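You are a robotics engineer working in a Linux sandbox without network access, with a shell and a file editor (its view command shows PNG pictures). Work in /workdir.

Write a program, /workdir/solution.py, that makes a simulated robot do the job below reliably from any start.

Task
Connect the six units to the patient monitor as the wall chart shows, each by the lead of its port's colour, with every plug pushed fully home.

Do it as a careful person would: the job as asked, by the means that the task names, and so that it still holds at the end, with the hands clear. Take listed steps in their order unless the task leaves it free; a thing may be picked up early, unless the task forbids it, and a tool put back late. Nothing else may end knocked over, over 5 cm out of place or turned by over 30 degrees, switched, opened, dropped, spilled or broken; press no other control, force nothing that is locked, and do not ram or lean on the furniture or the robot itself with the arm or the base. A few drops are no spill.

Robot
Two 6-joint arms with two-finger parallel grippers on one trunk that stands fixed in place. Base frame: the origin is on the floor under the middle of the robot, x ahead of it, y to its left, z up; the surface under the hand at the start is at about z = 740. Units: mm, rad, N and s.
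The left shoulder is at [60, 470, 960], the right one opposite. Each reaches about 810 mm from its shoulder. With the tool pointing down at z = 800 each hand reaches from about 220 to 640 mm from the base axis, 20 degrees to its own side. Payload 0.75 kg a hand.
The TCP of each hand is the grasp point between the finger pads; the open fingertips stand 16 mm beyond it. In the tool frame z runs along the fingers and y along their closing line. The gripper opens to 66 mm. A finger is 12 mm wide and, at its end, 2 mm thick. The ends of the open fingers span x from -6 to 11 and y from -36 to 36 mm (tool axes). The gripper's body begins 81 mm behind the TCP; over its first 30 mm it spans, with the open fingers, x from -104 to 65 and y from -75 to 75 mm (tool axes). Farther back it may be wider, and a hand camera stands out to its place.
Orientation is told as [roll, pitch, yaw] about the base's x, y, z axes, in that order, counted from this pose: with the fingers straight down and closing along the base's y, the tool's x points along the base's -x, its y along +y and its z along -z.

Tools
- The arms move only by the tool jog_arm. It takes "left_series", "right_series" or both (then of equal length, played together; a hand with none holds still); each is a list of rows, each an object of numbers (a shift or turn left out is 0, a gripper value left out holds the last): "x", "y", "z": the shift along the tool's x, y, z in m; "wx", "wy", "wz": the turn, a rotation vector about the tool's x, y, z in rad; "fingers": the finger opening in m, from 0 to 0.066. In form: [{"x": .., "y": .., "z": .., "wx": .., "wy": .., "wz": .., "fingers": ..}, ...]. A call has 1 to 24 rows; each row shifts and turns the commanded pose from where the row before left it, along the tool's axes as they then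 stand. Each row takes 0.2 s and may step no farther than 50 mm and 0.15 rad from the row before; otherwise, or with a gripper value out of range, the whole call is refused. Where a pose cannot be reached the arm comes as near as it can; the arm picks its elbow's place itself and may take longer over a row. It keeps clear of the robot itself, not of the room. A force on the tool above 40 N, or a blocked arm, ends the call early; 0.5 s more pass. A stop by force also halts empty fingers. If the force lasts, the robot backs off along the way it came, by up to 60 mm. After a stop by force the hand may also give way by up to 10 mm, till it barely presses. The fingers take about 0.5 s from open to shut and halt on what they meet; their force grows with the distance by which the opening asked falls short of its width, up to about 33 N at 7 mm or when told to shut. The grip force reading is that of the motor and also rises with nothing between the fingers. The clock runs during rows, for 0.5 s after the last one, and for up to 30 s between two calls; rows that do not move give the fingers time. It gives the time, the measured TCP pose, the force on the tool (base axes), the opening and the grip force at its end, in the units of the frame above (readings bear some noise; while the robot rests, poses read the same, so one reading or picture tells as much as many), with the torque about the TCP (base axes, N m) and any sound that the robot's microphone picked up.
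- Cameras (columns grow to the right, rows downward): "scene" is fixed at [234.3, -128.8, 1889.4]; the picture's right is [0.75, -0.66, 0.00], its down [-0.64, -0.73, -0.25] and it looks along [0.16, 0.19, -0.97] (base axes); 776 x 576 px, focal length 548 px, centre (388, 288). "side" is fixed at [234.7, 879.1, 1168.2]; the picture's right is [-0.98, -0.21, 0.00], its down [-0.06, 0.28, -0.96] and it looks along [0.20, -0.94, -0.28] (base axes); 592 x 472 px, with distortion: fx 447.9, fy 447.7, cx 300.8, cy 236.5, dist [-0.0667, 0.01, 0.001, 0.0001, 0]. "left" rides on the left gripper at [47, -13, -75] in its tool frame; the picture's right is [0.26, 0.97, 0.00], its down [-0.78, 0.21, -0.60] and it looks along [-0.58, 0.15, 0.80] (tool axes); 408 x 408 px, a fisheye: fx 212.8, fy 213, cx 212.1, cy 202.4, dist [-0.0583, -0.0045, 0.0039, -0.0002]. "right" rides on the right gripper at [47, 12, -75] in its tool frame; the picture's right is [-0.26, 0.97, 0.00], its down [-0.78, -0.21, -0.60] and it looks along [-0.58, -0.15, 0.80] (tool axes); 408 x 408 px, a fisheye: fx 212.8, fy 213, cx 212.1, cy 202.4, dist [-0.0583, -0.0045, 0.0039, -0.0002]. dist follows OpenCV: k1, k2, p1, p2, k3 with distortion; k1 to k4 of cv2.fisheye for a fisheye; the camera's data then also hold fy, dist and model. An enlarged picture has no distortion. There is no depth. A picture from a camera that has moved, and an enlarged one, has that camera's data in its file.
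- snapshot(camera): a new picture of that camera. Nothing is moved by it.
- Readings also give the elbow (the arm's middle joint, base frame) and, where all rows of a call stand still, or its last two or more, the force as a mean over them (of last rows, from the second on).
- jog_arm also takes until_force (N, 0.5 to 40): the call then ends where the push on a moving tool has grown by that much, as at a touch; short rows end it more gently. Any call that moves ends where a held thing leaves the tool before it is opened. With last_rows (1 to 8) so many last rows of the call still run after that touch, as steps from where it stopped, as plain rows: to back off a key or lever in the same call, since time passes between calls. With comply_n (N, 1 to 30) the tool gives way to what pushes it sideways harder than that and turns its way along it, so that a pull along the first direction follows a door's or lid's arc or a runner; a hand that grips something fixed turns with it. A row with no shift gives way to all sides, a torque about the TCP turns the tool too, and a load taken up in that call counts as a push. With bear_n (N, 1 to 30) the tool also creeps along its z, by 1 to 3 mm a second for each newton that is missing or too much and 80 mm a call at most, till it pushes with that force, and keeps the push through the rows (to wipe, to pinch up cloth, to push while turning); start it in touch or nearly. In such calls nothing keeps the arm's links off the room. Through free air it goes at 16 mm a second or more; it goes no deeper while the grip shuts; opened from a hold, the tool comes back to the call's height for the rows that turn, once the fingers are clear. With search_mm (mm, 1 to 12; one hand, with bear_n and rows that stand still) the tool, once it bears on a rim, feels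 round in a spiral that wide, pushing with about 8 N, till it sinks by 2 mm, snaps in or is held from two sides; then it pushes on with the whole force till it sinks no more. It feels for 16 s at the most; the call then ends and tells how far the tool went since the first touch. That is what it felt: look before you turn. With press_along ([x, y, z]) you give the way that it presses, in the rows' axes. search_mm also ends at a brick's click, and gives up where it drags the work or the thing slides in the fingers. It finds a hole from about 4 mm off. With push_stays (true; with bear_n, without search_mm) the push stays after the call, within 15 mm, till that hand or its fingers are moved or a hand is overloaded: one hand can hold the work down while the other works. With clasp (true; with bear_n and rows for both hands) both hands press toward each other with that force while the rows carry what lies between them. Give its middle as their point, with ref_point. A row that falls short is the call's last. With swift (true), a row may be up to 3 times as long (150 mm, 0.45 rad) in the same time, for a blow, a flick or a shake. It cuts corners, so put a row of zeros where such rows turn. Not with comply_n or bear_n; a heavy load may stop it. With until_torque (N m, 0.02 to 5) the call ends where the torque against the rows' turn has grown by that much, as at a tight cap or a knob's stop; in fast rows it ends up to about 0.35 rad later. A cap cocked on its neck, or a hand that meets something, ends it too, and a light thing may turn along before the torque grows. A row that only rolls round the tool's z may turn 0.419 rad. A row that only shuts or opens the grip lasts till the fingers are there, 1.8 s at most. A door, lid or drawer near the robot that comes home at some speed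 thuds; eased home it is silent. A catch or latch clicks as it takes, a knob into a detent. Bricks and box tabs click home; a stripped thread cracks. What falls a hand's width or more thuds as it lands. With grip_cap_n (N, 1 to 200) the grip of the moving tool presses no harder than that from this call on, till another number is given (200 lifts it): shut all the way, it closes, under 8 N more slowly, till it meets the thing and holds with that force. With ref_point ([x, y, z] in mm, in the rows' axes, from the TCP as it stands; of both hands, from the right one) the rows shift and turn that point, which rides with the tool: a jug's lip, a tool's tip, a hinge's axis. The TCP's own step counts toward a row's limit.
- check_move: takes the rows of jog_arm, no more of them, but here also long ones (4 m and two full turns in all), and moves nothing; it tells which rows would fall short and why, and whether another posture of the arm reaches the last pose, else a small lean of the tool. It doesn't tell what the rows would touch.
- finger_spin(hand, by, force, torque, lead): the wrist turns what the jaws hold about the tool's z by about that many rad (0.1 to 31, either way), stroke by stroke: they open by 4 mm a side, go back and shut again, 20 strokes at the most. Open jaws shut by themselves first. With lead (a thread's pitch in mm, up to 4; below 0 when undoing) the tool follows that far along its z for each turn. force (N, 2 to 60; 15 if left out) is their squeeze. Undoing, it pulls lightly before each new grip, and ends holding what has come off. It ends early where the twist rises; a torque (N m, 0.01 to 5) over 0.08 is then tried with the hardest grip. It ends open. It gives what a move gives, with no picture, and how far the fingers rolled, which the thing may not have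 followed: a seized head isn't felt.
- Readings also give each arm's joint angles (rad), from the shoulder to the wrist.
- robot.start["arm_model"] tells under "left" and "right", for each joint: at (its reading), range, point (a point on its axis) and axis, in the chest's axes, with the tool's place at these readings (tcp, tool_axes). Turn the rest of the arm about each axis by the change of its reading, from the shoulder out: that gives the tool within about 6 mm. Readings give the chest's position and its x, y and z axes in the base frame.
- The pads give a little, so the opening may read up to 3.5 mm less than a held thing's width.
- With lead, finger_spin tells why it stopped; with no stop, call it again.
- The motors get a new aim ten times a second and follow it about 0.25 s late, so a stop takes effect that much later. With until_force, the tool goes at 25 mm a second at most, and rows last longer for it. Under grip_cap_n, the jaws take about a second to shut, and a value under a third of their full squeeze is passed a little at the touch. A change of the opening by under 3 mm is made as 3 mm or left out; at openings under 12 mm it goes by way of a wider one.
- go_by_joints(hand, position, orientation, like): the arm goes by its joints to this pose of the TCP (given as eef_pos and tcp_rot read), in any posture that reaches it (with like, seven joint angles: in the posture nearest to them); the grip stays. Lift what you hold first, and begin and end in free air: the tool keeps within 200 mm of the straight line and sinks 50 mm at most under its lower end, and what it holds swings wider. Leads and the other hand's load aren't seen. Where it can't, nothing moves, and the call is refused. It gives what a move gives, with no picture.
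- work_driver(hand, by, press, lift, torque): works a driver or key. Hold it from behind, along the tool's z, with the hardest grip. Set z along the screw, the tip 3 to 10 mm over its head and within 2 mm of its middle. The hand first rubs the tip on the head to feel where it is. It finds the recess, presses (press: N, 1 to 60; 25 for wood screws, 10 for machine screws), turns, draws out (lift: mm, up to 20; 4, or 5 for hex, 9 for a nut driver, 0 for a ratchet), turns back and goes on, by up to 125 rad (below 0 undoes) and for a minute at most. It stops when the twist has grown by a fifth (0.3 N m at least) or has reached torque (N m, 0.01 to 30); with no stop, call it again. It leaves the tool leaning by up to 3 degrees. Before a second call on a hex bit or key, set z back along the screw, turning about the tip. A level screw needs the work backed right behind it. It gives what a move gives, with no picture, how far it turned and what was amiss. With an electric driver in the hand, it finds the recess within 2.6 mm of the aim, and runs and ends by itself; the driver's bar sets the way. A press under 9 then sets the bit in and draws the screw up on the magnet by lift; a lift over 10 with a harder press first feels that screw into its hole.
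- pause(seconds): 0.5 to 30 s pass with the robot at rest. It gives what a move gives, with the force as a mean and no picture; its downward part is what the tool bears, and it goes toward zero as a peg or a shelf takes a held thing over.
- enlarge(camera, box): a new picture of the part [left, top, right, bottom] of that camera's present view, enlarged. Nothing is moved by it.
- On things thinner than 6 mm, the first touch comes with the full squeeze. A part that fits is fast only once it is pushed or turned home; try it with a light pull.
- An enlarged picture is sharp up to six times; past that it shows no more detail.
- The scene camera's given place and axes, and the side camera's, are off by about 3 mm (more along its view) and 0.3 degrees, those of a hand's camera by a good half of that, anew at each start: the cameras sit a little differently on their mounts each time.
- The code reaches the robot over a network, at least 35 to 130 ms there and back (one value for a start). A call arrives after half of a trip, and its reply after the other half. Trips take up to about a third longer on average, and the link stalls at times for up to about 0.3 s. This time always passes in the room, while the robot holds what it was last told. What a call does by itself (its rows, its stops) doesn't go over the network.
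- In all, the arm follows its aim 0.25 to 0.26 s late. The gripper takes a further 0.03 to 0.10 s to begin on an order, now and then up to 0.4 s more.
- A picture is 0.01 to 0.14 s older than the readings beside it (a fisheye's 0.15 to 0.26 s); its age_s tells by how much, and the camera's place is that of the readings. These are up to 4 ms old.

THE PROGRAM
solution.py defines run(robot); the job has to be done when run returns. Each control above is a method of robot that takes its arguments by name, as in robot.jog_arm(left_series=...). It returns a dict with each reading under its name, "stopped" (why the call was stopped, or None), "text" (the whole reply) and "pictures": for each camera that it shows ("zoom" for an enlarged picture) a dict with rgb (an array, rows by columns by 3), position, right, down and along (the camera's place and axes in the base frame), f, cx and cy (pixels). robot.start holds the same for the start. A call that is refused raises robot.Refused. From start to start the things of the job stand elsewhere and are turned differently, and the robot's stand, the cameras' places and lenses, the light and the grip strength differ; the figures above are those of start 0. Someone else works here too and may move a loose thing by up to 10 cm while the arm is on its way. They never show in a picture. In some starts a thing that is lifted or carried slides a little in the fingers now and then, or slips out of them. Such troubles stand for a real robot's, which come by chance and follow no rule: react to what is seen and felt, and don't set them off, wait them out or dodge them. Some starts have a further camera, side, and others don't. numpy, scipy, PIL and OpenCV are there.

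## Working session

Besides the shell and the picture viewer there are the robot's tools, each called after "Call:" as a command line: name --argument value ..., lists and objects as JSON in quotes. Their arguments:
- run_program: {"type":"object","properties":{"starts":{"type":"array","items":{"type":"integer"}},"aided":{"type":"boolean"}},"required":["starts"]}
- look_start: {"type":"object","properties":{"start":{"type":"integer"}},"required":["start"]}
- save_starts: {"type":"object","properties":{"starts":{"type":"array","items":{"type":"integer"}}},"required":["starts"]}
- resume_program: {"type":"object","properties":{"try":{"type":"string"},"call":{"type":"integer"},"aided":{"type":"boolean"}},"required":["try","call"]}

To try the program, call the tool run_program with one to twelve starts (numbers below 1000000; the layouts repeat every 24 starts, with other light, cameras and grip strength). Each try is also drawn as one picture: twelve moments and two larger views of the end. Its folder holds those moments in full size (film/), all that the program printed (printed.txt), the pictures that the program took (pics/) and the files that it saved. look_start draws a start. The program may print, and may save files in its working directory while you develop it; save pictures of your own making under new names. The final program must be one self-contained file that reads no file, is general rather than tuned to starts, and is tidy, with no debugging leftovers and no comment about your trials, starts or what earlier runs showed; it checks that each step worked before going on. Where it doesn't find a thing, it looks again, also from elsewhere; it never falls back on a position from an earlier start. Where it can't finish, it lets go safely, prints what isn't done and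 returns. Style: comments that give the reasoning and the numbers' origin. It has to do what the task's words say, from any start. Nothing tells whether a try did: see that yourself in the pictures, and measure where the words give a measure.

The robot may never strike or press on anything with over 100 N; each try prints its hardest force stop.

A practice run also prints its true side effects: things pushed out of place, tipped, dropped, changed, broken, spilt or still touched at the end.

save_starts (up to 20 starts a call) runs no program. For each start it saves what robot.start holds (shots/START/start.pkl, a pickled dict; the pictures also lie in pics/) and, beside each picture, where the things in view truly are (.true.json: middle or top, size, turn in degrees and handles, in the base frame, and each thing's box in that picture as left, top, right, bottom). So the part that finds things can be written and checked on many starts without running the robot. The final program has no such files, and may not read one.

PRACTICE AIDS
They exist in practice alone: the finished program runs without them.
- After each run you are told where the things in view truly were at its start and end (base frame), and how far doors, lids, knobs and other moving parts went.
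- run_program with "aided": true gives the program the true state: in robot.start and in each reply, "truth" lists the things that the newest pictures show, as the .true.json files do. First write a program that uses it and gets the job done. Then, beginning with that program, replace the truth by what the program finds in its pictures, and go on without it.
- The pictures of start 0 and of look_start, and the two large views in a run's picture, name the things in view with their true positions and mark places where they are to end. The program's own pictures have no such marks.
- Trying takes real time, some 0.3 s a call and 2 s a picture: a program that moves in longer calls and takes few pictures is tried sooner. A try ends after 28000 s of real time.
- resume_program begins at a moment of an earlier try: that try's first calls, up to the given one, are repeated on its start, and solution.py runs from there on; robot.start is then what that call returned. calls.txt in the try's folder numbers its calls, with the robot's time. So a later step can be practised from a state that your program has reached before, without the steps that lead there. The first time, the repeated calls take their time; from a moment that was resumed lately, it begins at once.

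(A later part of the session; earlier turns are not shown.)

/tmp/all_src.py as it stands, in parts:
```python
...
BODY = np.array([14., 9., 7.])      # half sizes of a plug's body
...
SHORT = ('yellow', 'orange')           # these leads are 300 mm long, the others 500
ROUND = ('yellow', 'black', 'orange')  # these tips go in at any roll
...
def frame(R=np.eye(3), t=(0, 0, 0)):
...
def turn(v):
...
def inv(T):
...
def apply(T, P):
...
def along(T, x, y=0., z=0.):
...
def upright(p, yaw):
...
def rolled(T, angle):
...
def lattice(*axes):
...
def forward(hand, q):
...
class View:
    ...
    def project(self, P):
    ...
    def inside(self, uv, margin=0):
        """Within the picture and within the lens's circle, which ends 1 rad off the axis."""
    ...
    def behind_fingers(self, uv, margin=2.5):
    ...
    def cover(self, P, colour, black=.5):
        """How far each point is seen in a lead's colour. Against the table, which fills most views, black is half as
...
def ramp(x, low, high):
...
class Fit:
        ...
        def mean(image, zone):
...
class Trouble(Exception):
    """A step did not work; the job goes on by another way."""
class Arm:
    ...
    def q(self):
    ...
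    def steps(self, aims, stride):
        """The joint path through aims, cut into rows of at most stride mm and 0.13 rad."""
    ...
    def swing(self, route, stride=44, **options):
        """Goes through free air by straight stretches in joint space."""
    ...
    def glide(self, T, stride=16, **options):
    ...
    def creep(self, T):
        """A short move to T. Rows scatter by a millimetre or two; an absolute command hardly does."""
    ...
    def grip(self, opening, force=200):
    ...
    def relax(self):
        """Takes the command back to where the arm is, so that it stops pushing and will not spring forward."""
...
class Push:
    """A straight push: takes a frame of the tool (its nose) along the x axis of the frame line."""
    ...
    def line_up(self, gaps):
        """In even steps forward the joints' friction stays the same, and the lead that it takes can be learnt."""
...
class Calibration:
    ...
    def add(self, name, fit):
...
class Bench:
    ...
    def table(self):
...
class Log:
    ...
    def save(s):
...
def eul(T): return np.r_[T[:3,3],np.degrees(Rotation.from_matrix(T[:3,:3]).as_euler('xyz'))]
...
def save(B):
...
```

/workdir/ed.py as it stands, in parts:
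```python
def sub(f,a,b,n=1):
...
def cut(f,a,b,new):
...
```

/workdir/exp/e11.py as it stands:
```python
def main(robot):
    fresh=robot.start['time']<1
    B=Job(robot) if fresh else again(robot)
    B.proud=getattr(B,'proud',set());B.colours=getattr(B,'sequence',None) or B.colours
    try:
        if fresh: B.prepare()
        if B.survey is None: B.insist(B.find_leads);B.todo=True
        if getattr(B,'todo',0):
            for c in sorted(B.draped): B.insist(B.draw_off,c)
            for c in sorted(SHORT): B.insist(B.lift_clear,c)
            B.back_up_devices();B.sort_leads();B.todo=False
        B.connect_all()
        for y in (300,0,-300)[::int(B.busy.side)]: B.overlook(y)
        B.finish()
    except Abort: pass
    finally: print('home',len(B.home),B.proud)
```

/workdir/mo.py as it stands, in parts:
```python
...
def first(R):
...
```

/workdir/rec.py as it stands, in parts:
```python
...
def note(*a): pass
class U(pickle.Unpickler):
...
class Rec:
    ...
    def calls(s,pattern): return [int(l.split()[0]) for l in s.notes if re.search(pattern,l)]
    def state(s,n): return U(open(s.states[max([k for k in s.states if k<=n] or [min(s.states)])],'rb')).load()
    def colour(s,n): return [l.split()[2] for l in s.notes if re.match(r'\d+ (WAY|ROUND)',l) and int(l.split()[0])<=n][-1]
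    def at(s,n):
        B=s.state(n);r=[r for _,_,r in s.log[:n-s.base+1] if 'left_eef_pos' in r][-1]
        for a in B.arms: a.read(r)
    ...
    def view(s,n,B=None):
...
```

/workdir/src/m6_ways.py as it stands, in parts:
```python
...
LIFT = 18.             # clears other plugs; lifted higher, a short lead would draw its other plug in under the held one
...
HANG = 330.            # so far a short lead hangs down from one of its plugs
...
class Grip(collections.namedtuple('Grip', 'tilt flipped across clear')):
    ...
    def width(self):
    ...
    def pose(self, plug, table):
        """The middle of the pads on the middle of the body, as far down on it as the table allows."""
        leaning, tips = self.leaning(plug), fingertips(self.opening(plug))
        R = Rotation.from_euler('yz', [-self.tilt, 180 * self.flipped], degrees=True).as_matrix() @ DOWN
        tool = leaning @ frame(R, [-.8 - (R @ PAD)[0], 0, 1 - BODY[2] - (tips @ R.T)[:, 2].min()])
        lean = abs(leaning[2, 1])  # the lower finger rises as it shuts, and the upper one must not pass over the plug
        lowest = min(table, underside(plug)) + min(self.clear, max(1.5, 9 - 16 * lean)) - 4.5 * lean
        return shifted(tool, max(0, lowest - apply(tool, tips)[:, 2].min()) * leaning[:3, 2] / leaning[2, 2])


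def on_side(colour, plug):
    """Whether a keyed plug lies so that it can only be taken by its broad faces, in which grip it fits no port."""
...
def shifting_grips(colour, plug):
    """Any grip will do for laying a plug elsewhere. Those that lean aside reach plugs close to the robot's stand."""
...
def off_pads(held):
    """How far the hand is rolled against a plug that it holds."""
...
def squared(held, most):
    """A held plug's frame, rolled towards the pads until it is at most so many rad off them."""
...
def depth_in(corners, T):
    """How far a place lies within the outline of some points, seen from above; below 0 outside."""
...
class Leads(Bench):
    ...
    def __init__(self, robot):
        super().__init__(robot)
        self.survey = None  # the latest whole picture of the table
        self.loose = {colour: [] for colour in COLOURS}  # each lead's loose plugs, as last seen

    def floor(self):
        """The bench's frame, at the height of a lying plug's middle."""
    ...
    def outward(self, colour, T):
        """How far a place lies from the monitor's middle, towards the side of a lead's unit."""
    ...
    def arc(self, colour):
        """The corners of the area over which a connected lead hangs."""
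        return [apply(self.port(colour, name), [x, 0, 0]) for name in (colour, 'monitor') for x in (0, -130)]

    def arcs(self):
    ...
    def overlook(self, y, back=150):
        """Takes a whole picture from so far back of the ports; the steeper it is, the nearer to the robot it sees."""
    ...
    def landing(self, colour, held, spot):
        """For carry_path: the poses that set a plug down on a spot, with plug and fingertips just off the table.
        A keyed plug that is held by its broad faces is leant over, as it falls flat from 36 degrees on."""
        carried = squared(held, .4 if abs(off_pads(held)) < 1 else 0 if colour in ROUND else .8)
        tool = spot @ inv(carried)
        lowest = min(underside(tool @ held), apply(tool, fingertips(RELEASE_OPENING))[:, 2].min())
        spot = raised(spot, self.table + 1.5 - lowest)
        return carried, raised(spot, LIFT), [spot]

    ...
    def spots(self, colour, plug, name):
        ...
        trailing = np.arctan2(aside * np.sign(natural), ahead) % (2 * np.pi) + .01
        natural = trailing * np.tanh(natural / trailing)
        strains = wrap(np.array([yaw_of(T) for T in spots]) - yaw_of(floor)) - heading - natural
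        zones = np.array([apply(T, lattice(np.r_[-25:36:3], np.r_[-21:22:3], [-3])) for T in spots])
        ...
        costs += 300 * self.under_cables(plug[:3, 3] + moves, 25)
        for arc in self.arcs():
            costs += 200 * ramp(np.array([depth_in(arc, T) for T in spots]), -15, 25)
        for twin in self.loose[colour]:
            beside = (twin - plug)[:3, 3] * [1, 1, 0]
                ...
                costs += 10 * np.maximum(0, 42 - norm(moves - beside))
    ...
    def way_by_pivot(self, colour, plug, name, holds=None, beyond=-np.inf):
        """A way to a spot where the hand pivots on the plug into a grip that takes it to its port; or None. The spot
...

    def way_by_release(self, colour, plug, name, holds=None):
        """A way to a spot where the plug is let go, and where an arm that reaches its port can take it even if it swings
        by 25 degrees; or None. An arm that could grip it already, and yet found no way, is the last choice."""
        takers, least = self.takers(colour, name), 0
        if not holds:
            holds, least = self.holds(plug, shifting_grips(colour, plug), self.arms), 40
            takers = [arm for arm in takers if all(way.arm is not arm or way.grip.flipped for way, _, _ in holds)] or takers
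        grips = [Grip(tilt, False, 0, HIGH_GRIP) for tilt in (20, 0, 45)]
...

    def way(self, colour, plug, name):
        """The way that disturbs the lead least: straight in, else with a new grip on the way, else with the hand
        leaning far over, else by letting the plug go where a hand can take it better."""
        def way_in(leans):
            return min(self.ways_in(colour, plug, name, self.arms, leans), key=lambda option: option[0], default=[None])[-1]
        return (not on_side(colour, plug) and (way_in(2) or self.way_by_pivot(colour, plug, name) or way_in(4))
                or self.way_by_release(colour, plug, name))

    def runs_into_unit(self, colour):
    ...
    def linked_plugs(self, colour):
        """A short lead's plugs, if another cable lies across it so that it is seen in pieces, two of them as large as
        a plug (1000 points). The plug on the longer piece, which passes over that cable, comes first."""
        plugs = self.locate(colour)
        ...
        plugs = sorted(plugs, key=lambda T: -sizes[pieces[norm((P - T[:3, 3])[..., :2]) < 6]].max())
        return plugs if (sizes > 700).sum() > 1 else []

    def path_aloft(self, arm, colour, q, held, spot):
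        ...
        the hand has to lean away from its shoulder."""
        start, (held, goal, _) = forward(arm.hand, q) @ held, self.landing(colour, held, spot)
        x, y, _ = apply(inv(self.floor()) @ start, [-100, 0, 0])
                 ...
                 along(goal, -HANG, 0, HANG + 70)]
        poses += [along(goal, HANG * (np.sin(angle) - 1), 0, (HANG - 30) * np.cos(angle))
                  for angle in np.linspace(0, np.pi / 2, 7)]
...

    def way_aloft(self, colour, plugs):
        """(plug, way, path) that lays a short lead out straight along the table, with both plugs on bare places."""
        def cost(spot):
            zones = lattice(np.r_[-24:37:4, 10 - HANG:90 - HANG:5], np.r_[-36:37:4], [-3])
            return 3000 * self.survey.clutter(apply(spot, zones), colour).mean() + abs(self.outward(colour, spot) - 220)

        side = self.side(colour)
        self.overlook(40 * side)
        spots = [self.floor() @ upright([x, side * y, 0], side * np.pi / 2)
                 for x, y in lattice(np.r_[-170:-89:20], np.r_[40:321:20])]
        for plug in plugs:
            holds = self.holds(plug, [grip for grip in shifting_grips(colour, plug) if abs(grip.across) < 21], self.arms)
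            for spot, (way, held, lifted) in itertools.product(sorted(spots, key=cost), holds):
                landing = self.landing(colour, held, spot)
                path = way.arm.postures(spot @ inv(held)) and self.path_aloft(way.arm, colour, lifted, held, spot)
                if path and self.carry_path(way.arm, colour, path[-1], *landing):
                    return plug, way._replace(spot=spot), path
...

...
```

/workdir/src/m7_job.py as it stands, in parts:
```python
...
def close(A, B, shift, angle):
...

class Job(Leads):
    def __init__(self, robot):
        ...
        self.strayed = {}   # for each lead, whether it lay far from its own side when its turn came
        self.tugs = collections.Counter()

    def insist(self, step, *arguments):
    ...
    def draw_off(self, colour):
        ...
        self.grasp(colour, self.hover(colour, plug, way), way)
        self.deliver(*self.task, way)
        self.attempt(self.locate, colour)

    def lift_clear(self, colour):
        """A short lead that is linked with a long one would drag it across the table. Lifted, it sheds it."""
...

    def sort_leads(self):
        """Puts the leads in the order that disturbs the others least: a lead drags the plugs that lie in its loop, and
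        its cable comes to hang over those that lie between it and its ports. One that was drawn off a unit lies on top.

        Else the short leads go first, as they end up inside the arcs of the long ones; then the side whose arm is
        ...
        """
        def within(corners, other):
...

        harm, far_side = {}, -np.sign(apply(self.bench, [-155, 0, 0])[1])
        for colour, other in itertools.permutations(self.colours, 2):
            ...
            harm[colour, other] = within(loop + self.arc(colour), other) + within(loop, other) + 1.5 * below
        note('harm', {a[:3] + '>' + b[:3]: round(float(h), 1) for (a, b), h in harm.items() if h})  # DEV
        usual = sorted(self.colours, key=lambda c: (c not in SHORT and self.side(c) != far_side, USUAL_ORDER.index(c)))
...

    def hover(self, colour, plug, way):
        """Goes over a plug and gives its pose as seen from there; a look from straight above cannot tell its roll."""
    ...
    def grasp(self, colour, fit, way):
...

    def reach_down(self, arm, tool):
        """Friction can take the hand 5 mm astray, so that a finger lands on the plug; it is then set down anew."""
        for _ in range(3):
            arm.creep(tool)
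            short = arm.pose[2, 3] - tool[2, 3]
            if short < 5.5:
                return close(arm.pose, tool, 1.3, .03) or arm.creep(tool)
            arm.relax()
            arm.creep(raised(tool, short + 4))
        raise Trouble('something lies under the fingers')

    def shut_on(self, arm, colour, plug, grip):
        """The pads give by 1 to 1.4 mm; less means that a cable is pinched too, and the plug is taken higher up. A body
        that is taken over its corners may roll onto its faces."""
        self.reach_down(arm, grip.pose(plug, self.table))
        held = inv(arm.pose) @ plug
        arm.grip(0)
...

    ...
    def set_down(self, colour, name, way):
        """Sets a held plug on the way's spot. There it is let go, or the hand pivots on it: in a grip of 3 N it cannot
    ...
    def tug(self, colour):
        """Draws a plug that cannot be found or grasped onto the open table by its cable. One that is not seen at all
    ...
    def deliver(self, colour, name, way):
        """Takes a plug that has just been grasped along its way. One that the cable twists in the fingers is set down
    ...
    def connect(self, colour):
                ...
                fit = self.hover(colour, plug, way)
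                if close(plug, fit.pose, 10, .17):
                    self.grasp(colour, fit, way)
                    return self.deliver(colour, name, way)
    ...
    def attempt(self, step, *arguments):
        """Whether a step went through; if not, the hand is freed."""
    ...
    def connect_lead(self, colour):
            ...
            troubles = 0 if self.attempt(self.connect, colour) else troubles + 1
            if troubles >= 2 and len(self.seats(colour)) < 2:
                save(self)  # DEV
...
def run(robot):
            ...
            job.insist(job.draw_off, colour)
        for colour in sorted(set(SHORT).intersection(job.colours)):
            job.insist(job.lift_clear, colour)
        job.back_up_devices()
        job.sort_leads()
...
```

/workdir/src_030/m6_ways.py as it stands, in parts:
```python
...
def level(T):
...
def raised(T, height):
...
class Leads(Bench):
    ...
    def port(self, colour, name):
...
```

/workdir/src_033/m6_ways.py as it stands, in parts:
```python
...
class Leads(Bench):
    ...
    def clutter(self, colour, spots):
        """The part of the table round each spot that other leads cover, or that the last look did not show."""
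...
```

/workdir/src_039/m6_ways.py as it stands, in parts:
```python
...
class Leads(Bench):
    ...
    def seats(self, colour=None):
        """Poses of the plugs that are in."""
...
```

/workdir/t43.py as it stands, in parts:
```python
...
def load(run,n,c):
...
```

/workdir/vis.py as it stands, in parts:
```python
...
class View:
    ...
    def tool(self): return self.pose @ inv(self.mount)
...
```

View /workdir/v/a.png

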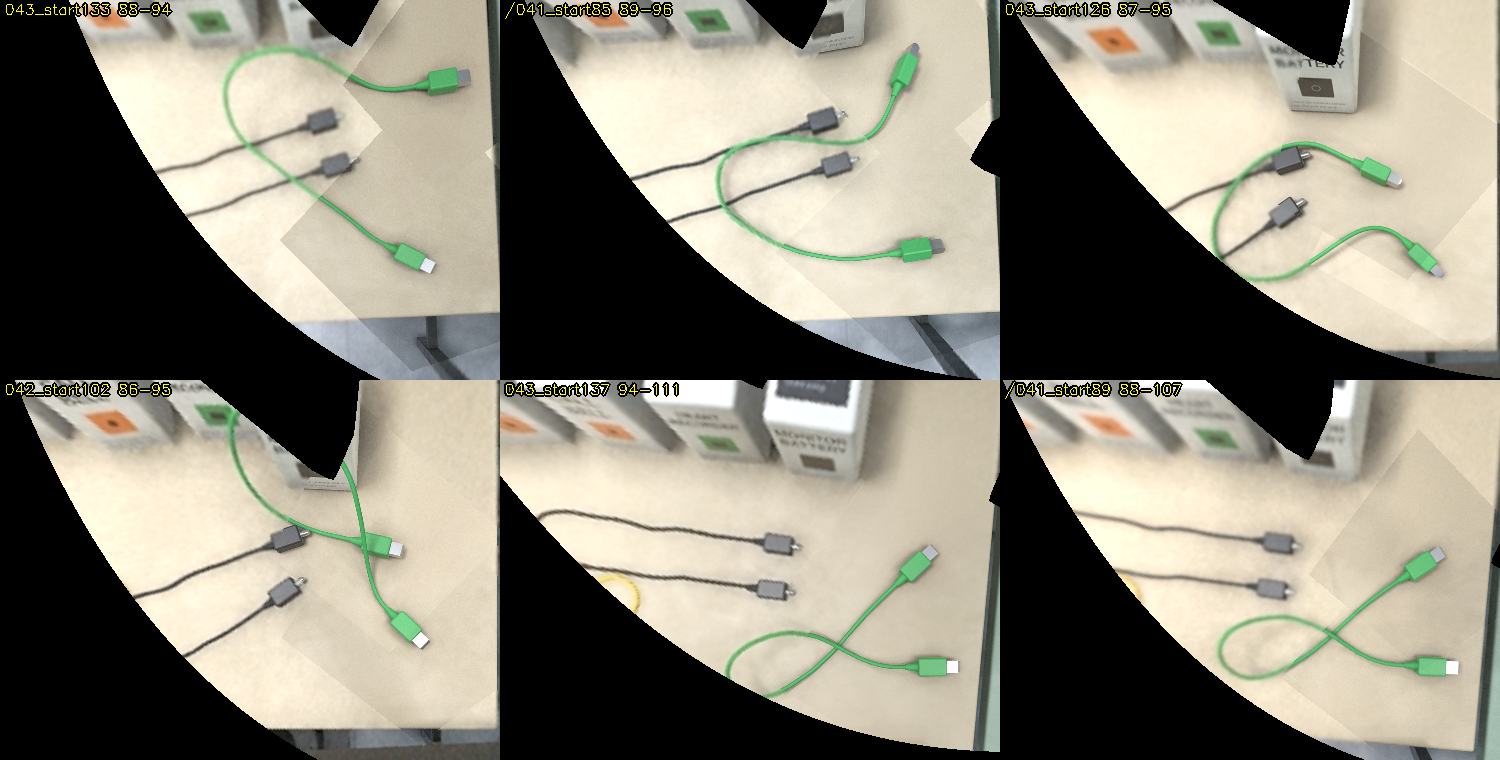

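```bash
cd /workdir && python3 - <<'E'
from ed import *
# --- linked leads
sub('m6_ways.py','''        """A short lead's plugs, if another cable lies across it so that it is seen in pieces, two of them as large as
        a plug (1000 points). The plug on the longer piece, which passes over that cable, comes first."""''',
'''        """A short lead's plugs, if it is linked with another loop: that crosses over one strand only, and so the lead
        is seen in two pieces (a plug alone covers 1000 points). The plug of the longer, upper piece comes first."""''')
sub('m6_ways.py','return plugs if (sizes > 700).sum() > 1 else []','return plugs if (sizes > 700).sum() == (sizes > 180).sum() == 2 else []')
cut('m6_ways.py','        start, (held, goal, _) = forward(arm.hand, q) @ held, self.landing','        poses += [along(goal, HANG','''        held, goal, _ = self.landing(colour, held, spot)
        start = forward(arm.hand, q) @ held
        x, y, _ = apply(inv(self.floor()) @ start, [-100, 0, 0])
        heading = (self.heading(colour, start) + self.heading(colour, goal)) / 2
        poses = [self.floor() @ upright([np.clip(x, -200, -130), y, HANG + 100], heading), along(goal, -HANG, 0, HANG + 70)]
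''')
cut('m6_ways.py','    def way_aloft(','                landing = self.landing(colour, held, spot)','''    def way_aloft(self, colour, plugs):
        """(plug, way, path) that lays a short lead out along the table, with both plugs on bare places, and that way
        round in which its bend opens towards the ports."""
        def cost(spot):
            zones = apply(spot, lattice(np.r_[-24:37:4, 20 - HANG:140 - HANG:6], np.r_[-36:37:4], [-3]))
            return 3000 * self.survey.clutter(zones, colour).mean() + abs(self.outward(colour, along(spot, -130)) - 90)

        side = self.side(colour)
        self.overlook(60 * side)
        for plug, twin in zip(plugs, plugs[::-1]):
            towards = side if twin is plug else -np.sign(apply(inv(level(plug)), twin[:3, 3])[1])
            spots = [self.floor() @ upright([x, side * y + towards * 130, 0], towards * np.pi / 2)
                     for x, y in lattice(np.r_[-150:-89:20], np.r_[-80:181:20])]
            holds = self.holds(plug, [grip for grip in shifting_grips(colour, plug) if abs(grip.across) < 21], self.arms)
            for spot, (way, held, lifted) in itertools.product(sorted(spots, key=cost), holds):
''')
cut('m7_job.py','    def lift_clear(','    def sort_leads(','''    def lift_clear(self, colour, plugs):
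        """A short lead that is linked with a long one would drag it across the table. Lifted, it sheds it."""
        save(self)  # DEV
        plug, way, path = self.way_aloft(colour, plugs)
        note('ROUND', colour, 'aloft', eul(plug).round(), way.arm.hand, np.round(way.grip), eul(way.spot)[[0, 1, 5]].round())  # DEV
        self.task = colour, 'monitor'
        self.grasp(colour, self.hover(colour, plug, way), way)
        way.arm.glide(raised(way.arm.pose, LIFT))
        way.arm.swing(path, stride=22, rest=3)
        self.set_down(*self.task, way)
        self.on_top.add(colour)
        self.strayed[colour] = False  # with the inner plug taken first, the other is not dragged
        self.attempt(self.locate, colour)

    def unlink(self):
        """Both short leads are looked at before either is moved, as one may come to lie across the other."""
        linked = {colour: self.linked_plugs(colour) for colour in SHORT if colour in set(self.colours) - self.on_top}
        for colour in filter(linked.get, linked):
            self.lift_clear(colour, linked[colour])

''')
sub('m7_job.py','''        for colour in sorted(set(SHORT).intersection(job.colours)):
            job.insist(job.lift_clear, colour)
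''','''        job.insist(job.unlink)
''')
sub('exp/e11.py','''            for c in sorted(SHORT): B.insist(B.lift_clear,c)
''','''            B.insist(B.unlink)
''')
sub('m7_job.py','''        self.tugs = collections.Counter()
''','''        self.on_top = set()  # the leads that have been laid over others
        self.tugs = collections.Counter()
''')
sub('m7_job.py','''        self.deliver(*self.task, way)
        self.attempt(self.locate, colour)
''','''        self.deliver(*self.task, way)
        self.on_top.add(colour)
        self.attempt(self.locate, colour)
''')
# --- order
sub('m7_job.py','''its cable comes to hang over those that lie between it and its ports. One that was drawn off a unit lies on top.
''','''its cable comes to hang over those that lie between it and its ports. One that has been laid on top of another
        of its length would itself be dragged by that one.
''')
cut('m7_job.py','        harm, far_side = {}',"        note('harm'",'''        harm, far_side = collections.Counter(), -np.sign(apply(self.bench, [-155, 0, 0])[1])
        for colour, other in itertools.permutations(self.colours, 2):
            length = 150 if colour in SHORT else 250  # of the lead, laid double
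            loop = [apply(T, [x, 0, 0]) for T in self.loose[colour] for x in (0, -length)]
            harm[colour, other] += within(loop + self.arc(colour), other) + within(loop, other)
            if colour in self.on_top and (colour in SHORT) == (other in SHORT):
                harm[other, colour] += 5 if colour in SHORT else 4 * within(loop, other)
''')
# --- grips that lean
sub('m6_ways.py','''min(self.clear, max(1.5, 9 - 16 * lean)) - 4.5 * lean''','''min(self.clear - 4.5 * lean, max(8 - 23 * lean, -2.5))''')
# --- coming down in steps
cut('m7_job.py','    def reach_down(','    def shut_on(','''    def reach_down(self, arm, tool):
        """Friction can take the hand 5 mm astray, so that a finger lands on the plug; it then comes down in steps."""
        def arrived():
            return arm.pose[2, 3] - tool[2, 3] < 5.5

        arm.creep(tool)
        if arrived():
            return close(arm.pose, tool, 1.3, .03) or arm.creep(tool)
        down = frame(turn([0, np.pi / 2, 0]), tool[:3, 3])
        arm.relax()
        Push(arm, inv(tool) @ down, down).line_up((30, 24, 19, 15, 10, 5, 0))
        note('STEPWISE', eul(inv(tool) @ arm.pose).round(1))  # DEV
        if not arrived():
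            raise Trouble('something lies under the fingers')

''')
# --- cable over a plug
sub('m7_job.py','''class Job(Leads):''','''def crossed(view, plug, colour):
    """Whether a cable of a colour is seen over a plug, or close beside it, for more than a plug's width."""
    P = apply(level(plug), lattice(np.r_[-14:24], np.r_[-16:17], [BODY[2]]).reshape(38, 33, 3))
    seen = view.inside(view.project(P)) & ~view.behind_fingers(view.project(P), 5)
    return cv2.erode(np.float32(view.cover(P, colour, .4) * seen), np.ones((3, 3))).sum() > 60


class Job(Leads):''')
sub('m7_job.py','''                if close(plug, fit.pose, 10, .17):
''','''                if self.tugs[colour] < 2 and any(crossed(fit.view, fit.pose, c) for c, _ in self.home if c != colour):
                    note('CROSSED')  # DEV
                    return self.tug(colour)
                if close(plug, fit.pose, 10, .17):
''')
# --- plugs on their sides
sub('m6_ways.py','''# each lead's loose plugs, as last seen
''','''# each lead's loose plugs, as last seen
        self.releases = collections.Counter()            # how often a lead's plugs were let go to no avail
''')
sub('m6_ways.py','''        A keyed plug that is held by its broad faces is leant over, as it falls flat from 36 degrees on."""
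        carried = squared(held, .4 if abs(off_pads(held)) < 1 else 0 if colour in ROUND else .8)
''','''        A keyed plug that is held by its broad faces is leant over, as it falls flat from 36 degrees on; to either
        side by turns, since its cable's twist may be against it."""
        lean = .8 * (-1) ** self.releases[colour] * (colour not in ROUND)
        carried = squared(held, .4) if abs(off_pads(held)) < 1 else rolled(squared(held, 0), lean)
''')
E
grep -n "def off_pads" -A10 src/m6_ways.py >/dev/null; cat > /tmp/t.py <<'E'
from rec import *
plug=upright([400,0,749],0)
for r in (87,-87,70,93):
    p=rolled(plug,np.radians(r));g=shifting_grips('green',p)[0];held=inv(g.pose(p,740))@p
    c=squared(held,.8);print(r,g,np.degrees(off_pads(held)).round(),np.degrees(off_pads(c)).round(),'plug roll at landing',eul(inv(c)@held)[3].round(),[eul(inv(rolled(squared(held,0),l))@held)[3].round() for l in (.8,-.8)])
E
PYTHONPATH=. python3 /tmp/t.py
```

```text
Traceback (most recent call last):
  File "/tmp/t.py", line 1, in <module>
    from rec import *
  File "/workdir/rec.py", line 2, in <module>
    import sys,pickle,glob,re,copy,cv2,numpy as np
ModuleNotFoundError: No module named 'cv2'
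```

```bash
cd /workdir && cp /tmp/t.py t60.py && python3 t60.py
```

```text
87 Grip(tilt=20, flipped=False, across=-90, clear=6.5) -90.0 -46.0 plug roll at landing 44.0 [np.float64(44.0), np.float64(136.0)]
-87 Grip(tilt=20, flipped=False, across=90, clear=6.5) 90.0 46.0 plug roll at landing -44.0 [np.float64(-136.0), np.float64(-44.0)]
70 Grip(tilt=20, flipped=False, across=-90, clear=6.5) -90.0 -46.0 plug roll at landing 44.0 [np.float64(44.0), np.float64(136.0)]
93 Grip(tilt=20, flipped=False, across=-90, clear=6.5) -90.0 -46.0 plug roll at landing 44.0 [np.float64(44.0), np.float64(136.0)]
```

```bash
cd /workdir && python3 - <<'E'
from ed import *
sub('m6_ways.py','''self.releases = collections.Counter()            # how often a lead's plugs were let go to no avail''','''self.rounds = collections.Counter()              # how often each lead has been tried since a plug went in''')
sub('m6_ways.py','self.releases[colour]','self.rounds[colour]')
sub('m6_ways.py','''    def way_by_release(self, colour, plug, name, holds=None):
        """A way to a spot where the plug is let go, and where an arm that reaches its port can take it even if it swings
        by 25 degrees; or None. An arm that could grip it already, and yet found no way, is the last choice."""
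        takers, least = self.takers(colour, name), 0
        if not holds:
            holds, least = self.holds(plug, shifting_grips(colour, plug), self.arms), 40
''','''    def way_by_release(self, colour, plug, name, holds=None, least=0):
        """A way to a spot, least mm off or more, where the plug is let go, and where an arm that reaches its port can
        take it even if it swings by 25 degrees; or None. An arm that could grip it already, and yet found no way, is
        the last choice."""
        takers = self.takers(colour, name)
        if not holds:
            holds = self.holds(plug, shifting_grips(colour, plug), self.arms)
''')
sub('m6_ways.py','''else by letting the plug go where a hand can take it better."""''','''else by letting the plug go where a hand can take it better. One that keeps rolling onto its
        side is taken ever farther, so that its lead falls into another shape."""''')
sub('m6_ways.py','''        return (not on_side(colour, plug) and (way_in(2) or self.way_by_pivot(colour, plug, name) or way_in(4))
                or self.way_by_release(colour, plug, name))
''','''
        if on_side(colour, plug):
            way = self.way_by_release(colour, plug, name, least=min(40 + 40 * self.rounds[colour], 160))
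        else:
            way = way_in(2) or self.way_by_pivot(colour, plug, name) or way_in(4)
        return way or self.way_by_release(colour, plug, name, least=40)
''')
sub('m7_job.py','''            if troubles >= 2 and len''','''            self.rounds[colour] = (self.rounds[colour] + 1) * (len(self.seats(colour)) == before)
            if troubles >= 2 and len''')
sub('/'.join(['.','rec.py']),'''    def state(s,n): return U(open(s.states[max([k for k in s.states if k<=n] or [min(s.states)])],'rb')).load()''','''    def state(s,n):
        B=U(open(s.states[max([k for k in s.states if k<=n] or [min(s.states)])],'rb')).load()
        for k,v in dict(rounds=collections.Counter(),on_top=set(B.draped)).items(): B.__dict__.setdefault(k,v)
        return B''')
E
cat > t55.py <<'E'
from rec import *
import time
for s in eval(sys.argv[2]):
    R=Rec('%s_start%d'%(sys.argv[1],s));c={2:'yellow',14:'yellow'}.get(s%24,'orange')
    n=R.calls('ROUND %s aloft'%c)[0];B=R.at(n)
    B.survey=R.view(n,B);B.overlook=lambda *a:None
    for k in (1,-1):
        t=time.time()
        try:
            plug,way,path=B.way_aloft(c,B.loose[c][::k])
            print(s,c,eul(plug).round(),way.arm.hand,np.round(way.grip),eul(inv(B.floor())@way.spot).round()[[0,1,5]],len(path),'wrist %.2f'%min(abs(q[4]) for q in path),'step %.2f'%np.abs(np.diff(path,axis=0)).max(),'%.1fs'%(time.time()-t))
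        except Trouble as e: print(s,e,'%.1fs'%(time.time()-t))
E
OMP_NUM_THREADS=1 python3 t55.py 045 "[2,3,6,9,62,70]"
cat > t61.py <<'E'
from rec import *
for d in sorted(glob.glob('runs/04[2-3]*')):
    R=Rec(d[5:]);n=R.calls('ORDER')
    if n:
        B=R.at(n[0]);old=B.colours;B.sort_leads()
        if B.draped or tuple(old)!=tuple(B.colours): print(d,B.draped,[c[:3] for c in old],[c[:3] for c in B.colours])
E
python3 t61.py
```

```text
2 yellow [ 286. -160.  747.   -2.   -1.  135.] right [45.  0.  0.  6.] [-110.  170.   90.] 78 wrist 0.71 step 0.05 0.5s
2 yellow [ 333. -113.  745.    1.   -1.  127.] right [20.  0.  0.  6.] [-130. -110.  -90.] 100 wrist 0.62 step 0.23 1.3s
3 orange [403.  39. 746.  -0.  -0. -81.] right [20.  1.  0.  6.] [-150. -190.  -90.] 74 wrist 0.39 step 0.10 0.5s
3 orange [448.  47. 747.  -1.  -0. -81.] left [ 0.  0. 20.  6.] [-150.  110.   90.] 95 wrist 0.38 step 0.21 0.7s
6 orange [399. 145. 746.  -2.  -0. -82.] left [20.  0.  0.  6.] [-150. -210.  -90.] 74 wrist 0.61 step 0.05 1.5s
6 orange [399. 145. 746.  -2.  -0. -82.] left [20.  0.  0.  6.] [-150. -210.  -90.] 74 wrist 0.61 step 0.05 0.5s
9 orange [422. -17. 746.  -1.   0. -64.] right [ 0.  0. 12.  6.] [ -90. -210.  -90.] 74 wrist 0.49 step 0.06 0.5s
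9 orange [422. -17. 746.  -1.   0. -64.] right [ 0.  0. 12.  6.] [ -90. -210.  -90.] 74 wrist 0.49 step 0.06 1.0s
62 yellow [378. -54. 745.   1.  -0.  78.] left [20.  1.  0.  6.] [-130.  250.   90.] 77 wrist 0.32 step 0.08 0.5s
62 yellow [378. -54. 745.   1.  -0.  78.] left [20.  1.  0.  6.] [-130.  250.   90.] 77 wrist 0.32 step 0.08 0.5s
70 orange [423. 172. 748.  -2.   1. -59.] left [45.  0.  0.  6.] [-150. -250.  -90.] 76 wrist 0.34 step 0.06 1.0s
70 orange [423. 172. 748.  -2.   1. -59.] left [45.  0.  0.  6.] [-150. -250.  -90.] 76 wrist 0.34 step 0.06 0.5s
runs/042_start102 {'green'} ['ora', 'yel', 'bla', 'gre', 'blu', 'red'] ['ora', 'yel', 'gre', 'bla', 'blu', 'red']
runs/042_start111 {'red'} ['yel', 'ora', 'gre', 'bla', 'blu', 'red'] ['yel', 'ora', 'gre', 'bla', 'red', 'blu']
runs/042_start116 {'black'} ['ora', 'yel', 'blu', 'red', 'bla', 'gre'] ['ora', 'yel', 'blu', 'red', 'bla', 'gre']
runs/043_start126 {'green'} ['ora', 'yel', 'bla', 'gre', 'blu', 'red'] ['ora', 'yel', 'gre', 'bla', 'blu', 'red']
runs/043_start133 {'green'} ['ora', 'yel', 'bla', 'gre', 'blu', 'red'] ['ora', 'yel', 'gre', 'bla', 'blu', 'red']
runs/043_start137 {'green'} ['ora', 'yel', 'blu', 'red', 'bla', 'gre'] ['ora', 'yel', 'blu', 'red', 'bla', 'gre']
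```

```bash
cd /workdir && python3 - <<'E'
from ed import *
sub('m6_ways.py','''        return [apply(self.port(colour, name), [x, 0, 0]) for name in (colour, 'monitor') for x in (0, -130)]
''','''        depth = 150 if colour in SHORT else 130
        return [apply(self.port(colour, name), [x, 0, 0]) for name in (colour, 'monitor') for x in (0, -depth)]
''')
sub('m6_ways.py','''        for arc in self.arcs():
            costs += 200 * ramp(np.array([depth_in(arc, T) for T in spots]), -15, 25)
''','''        for arc, back in itertools.product(self.arcs(), (0, 40)):  # springing back, it would slip under that lead
            costs += 100 * ramp(np.array([depth_in(arc, along(T, -back)) for T in spots]), -25, 15)
''')
E
python3 t61.py; cat t43.py | head -30; python3 build.py common e11; cp -r src src_046
```

```text
runs/042_start102 {'green'} ['ora', 'yel', 'bla', 'gre', 'blu', 'red'] ['ora', 'yel', 'gre', 'bla', 'blu', 'red']
runs/042_start111 {'red'} ['yel', 'ora', 'gre', 'bla', 'blu', 'red'] ['yel', 'ora', 'gre', 'bla', 'red', 'blu']
runs/042_start116 {'black'} ['ora', 'yel', 'blu', 'red', 'bla', 'gre'] ['ora', 'yel', 'blu', 'red', 'bla', 'gre']
runs/043_start126 {'green'} ['ora', 'yel', 'bla', 'gre', 'blu', 'red'] ['ora', 'yel', 'gre', 'bla', 'blu', 'red']
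runs/043_start133 {'green'} ['ora', 'yel', 'bla', 'gre', 'blu', 'red'] ['ora', 'yel', 'gre', 'bla', 'blu', 'red']
runs/043_start137 {'green'} ['ora', 'yel', 'blu', 'red', 'bla', 'gre'] ['ora', 'yel', 'blu', 'red', 'bla', 'gre']
from rec import *
import time
def show(B,w):
    F=inv(B.floor());return w and (w.arm.hand,np.round(w.grip).astype(int).tolist(),'' if w.spot is None else eul(F@w.spot)[[0,1,5]].round().astype(int).tolist(),'pivot' if w.then else '' if w.spot is None else 'RELEASE')
def load(run,n,c):
    R=Rec(run);B=R.at(n);B.strayed=getattr(B,'strayed',{});B.tugs=getattr(B,'tugs',collections.Counter())
    s=max(i for i,(m,k,r) in enumerate(R.log[:n+1]) if m=='snapshot');B.survey=R.view(s,R.at(s))
    L=[l.replace('[',' ').replace(']',' ').replace(',',' ').split() for l in R.notes];n0=max(k for k in R.states if k<=n)
    fs=sorted([m for m in L if m[1]=='fit' and m[2]==c and n0<=int(m[0])<=n],key=lambda m:-float(m[4]))
    P=[]
    for m in fs:
        T=fromeul(np.array(m[5:11],float))
        if len(P)<2-len(B.seats(c)) and all(norm((T-U)[:2,3])>15 for U in P): P.append(T)
    B.loose[c]=P;return R,B
if __name__=='__main__':
  for run,n,c in eval(sys.argv[1]):
    R,B=load(run,n,c);F=inv(B.floor());pairs=B.pairs(c,B.loose[c])
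    hooked=B.strayed[c] and c not in SHORT and not B.seats(c);print(run,n,c,'hooked',hooked)
    for plug,name in pairs:
        t=time.time();w=hooked and B.way_by_pivot(c,plug,name,beyond=440) or B.way(c,plug,name)
        print('  ',name,eul(F@plug)[[0,1,5]].round(),'under' if B.under_cables(plug[:3,3],15) else '',[a.hand for a in B.takers(c,name)],*(show(B,w) or ['NONE']),'%.0fs'%(time.time()-t),flush=True)
2547 lines
```

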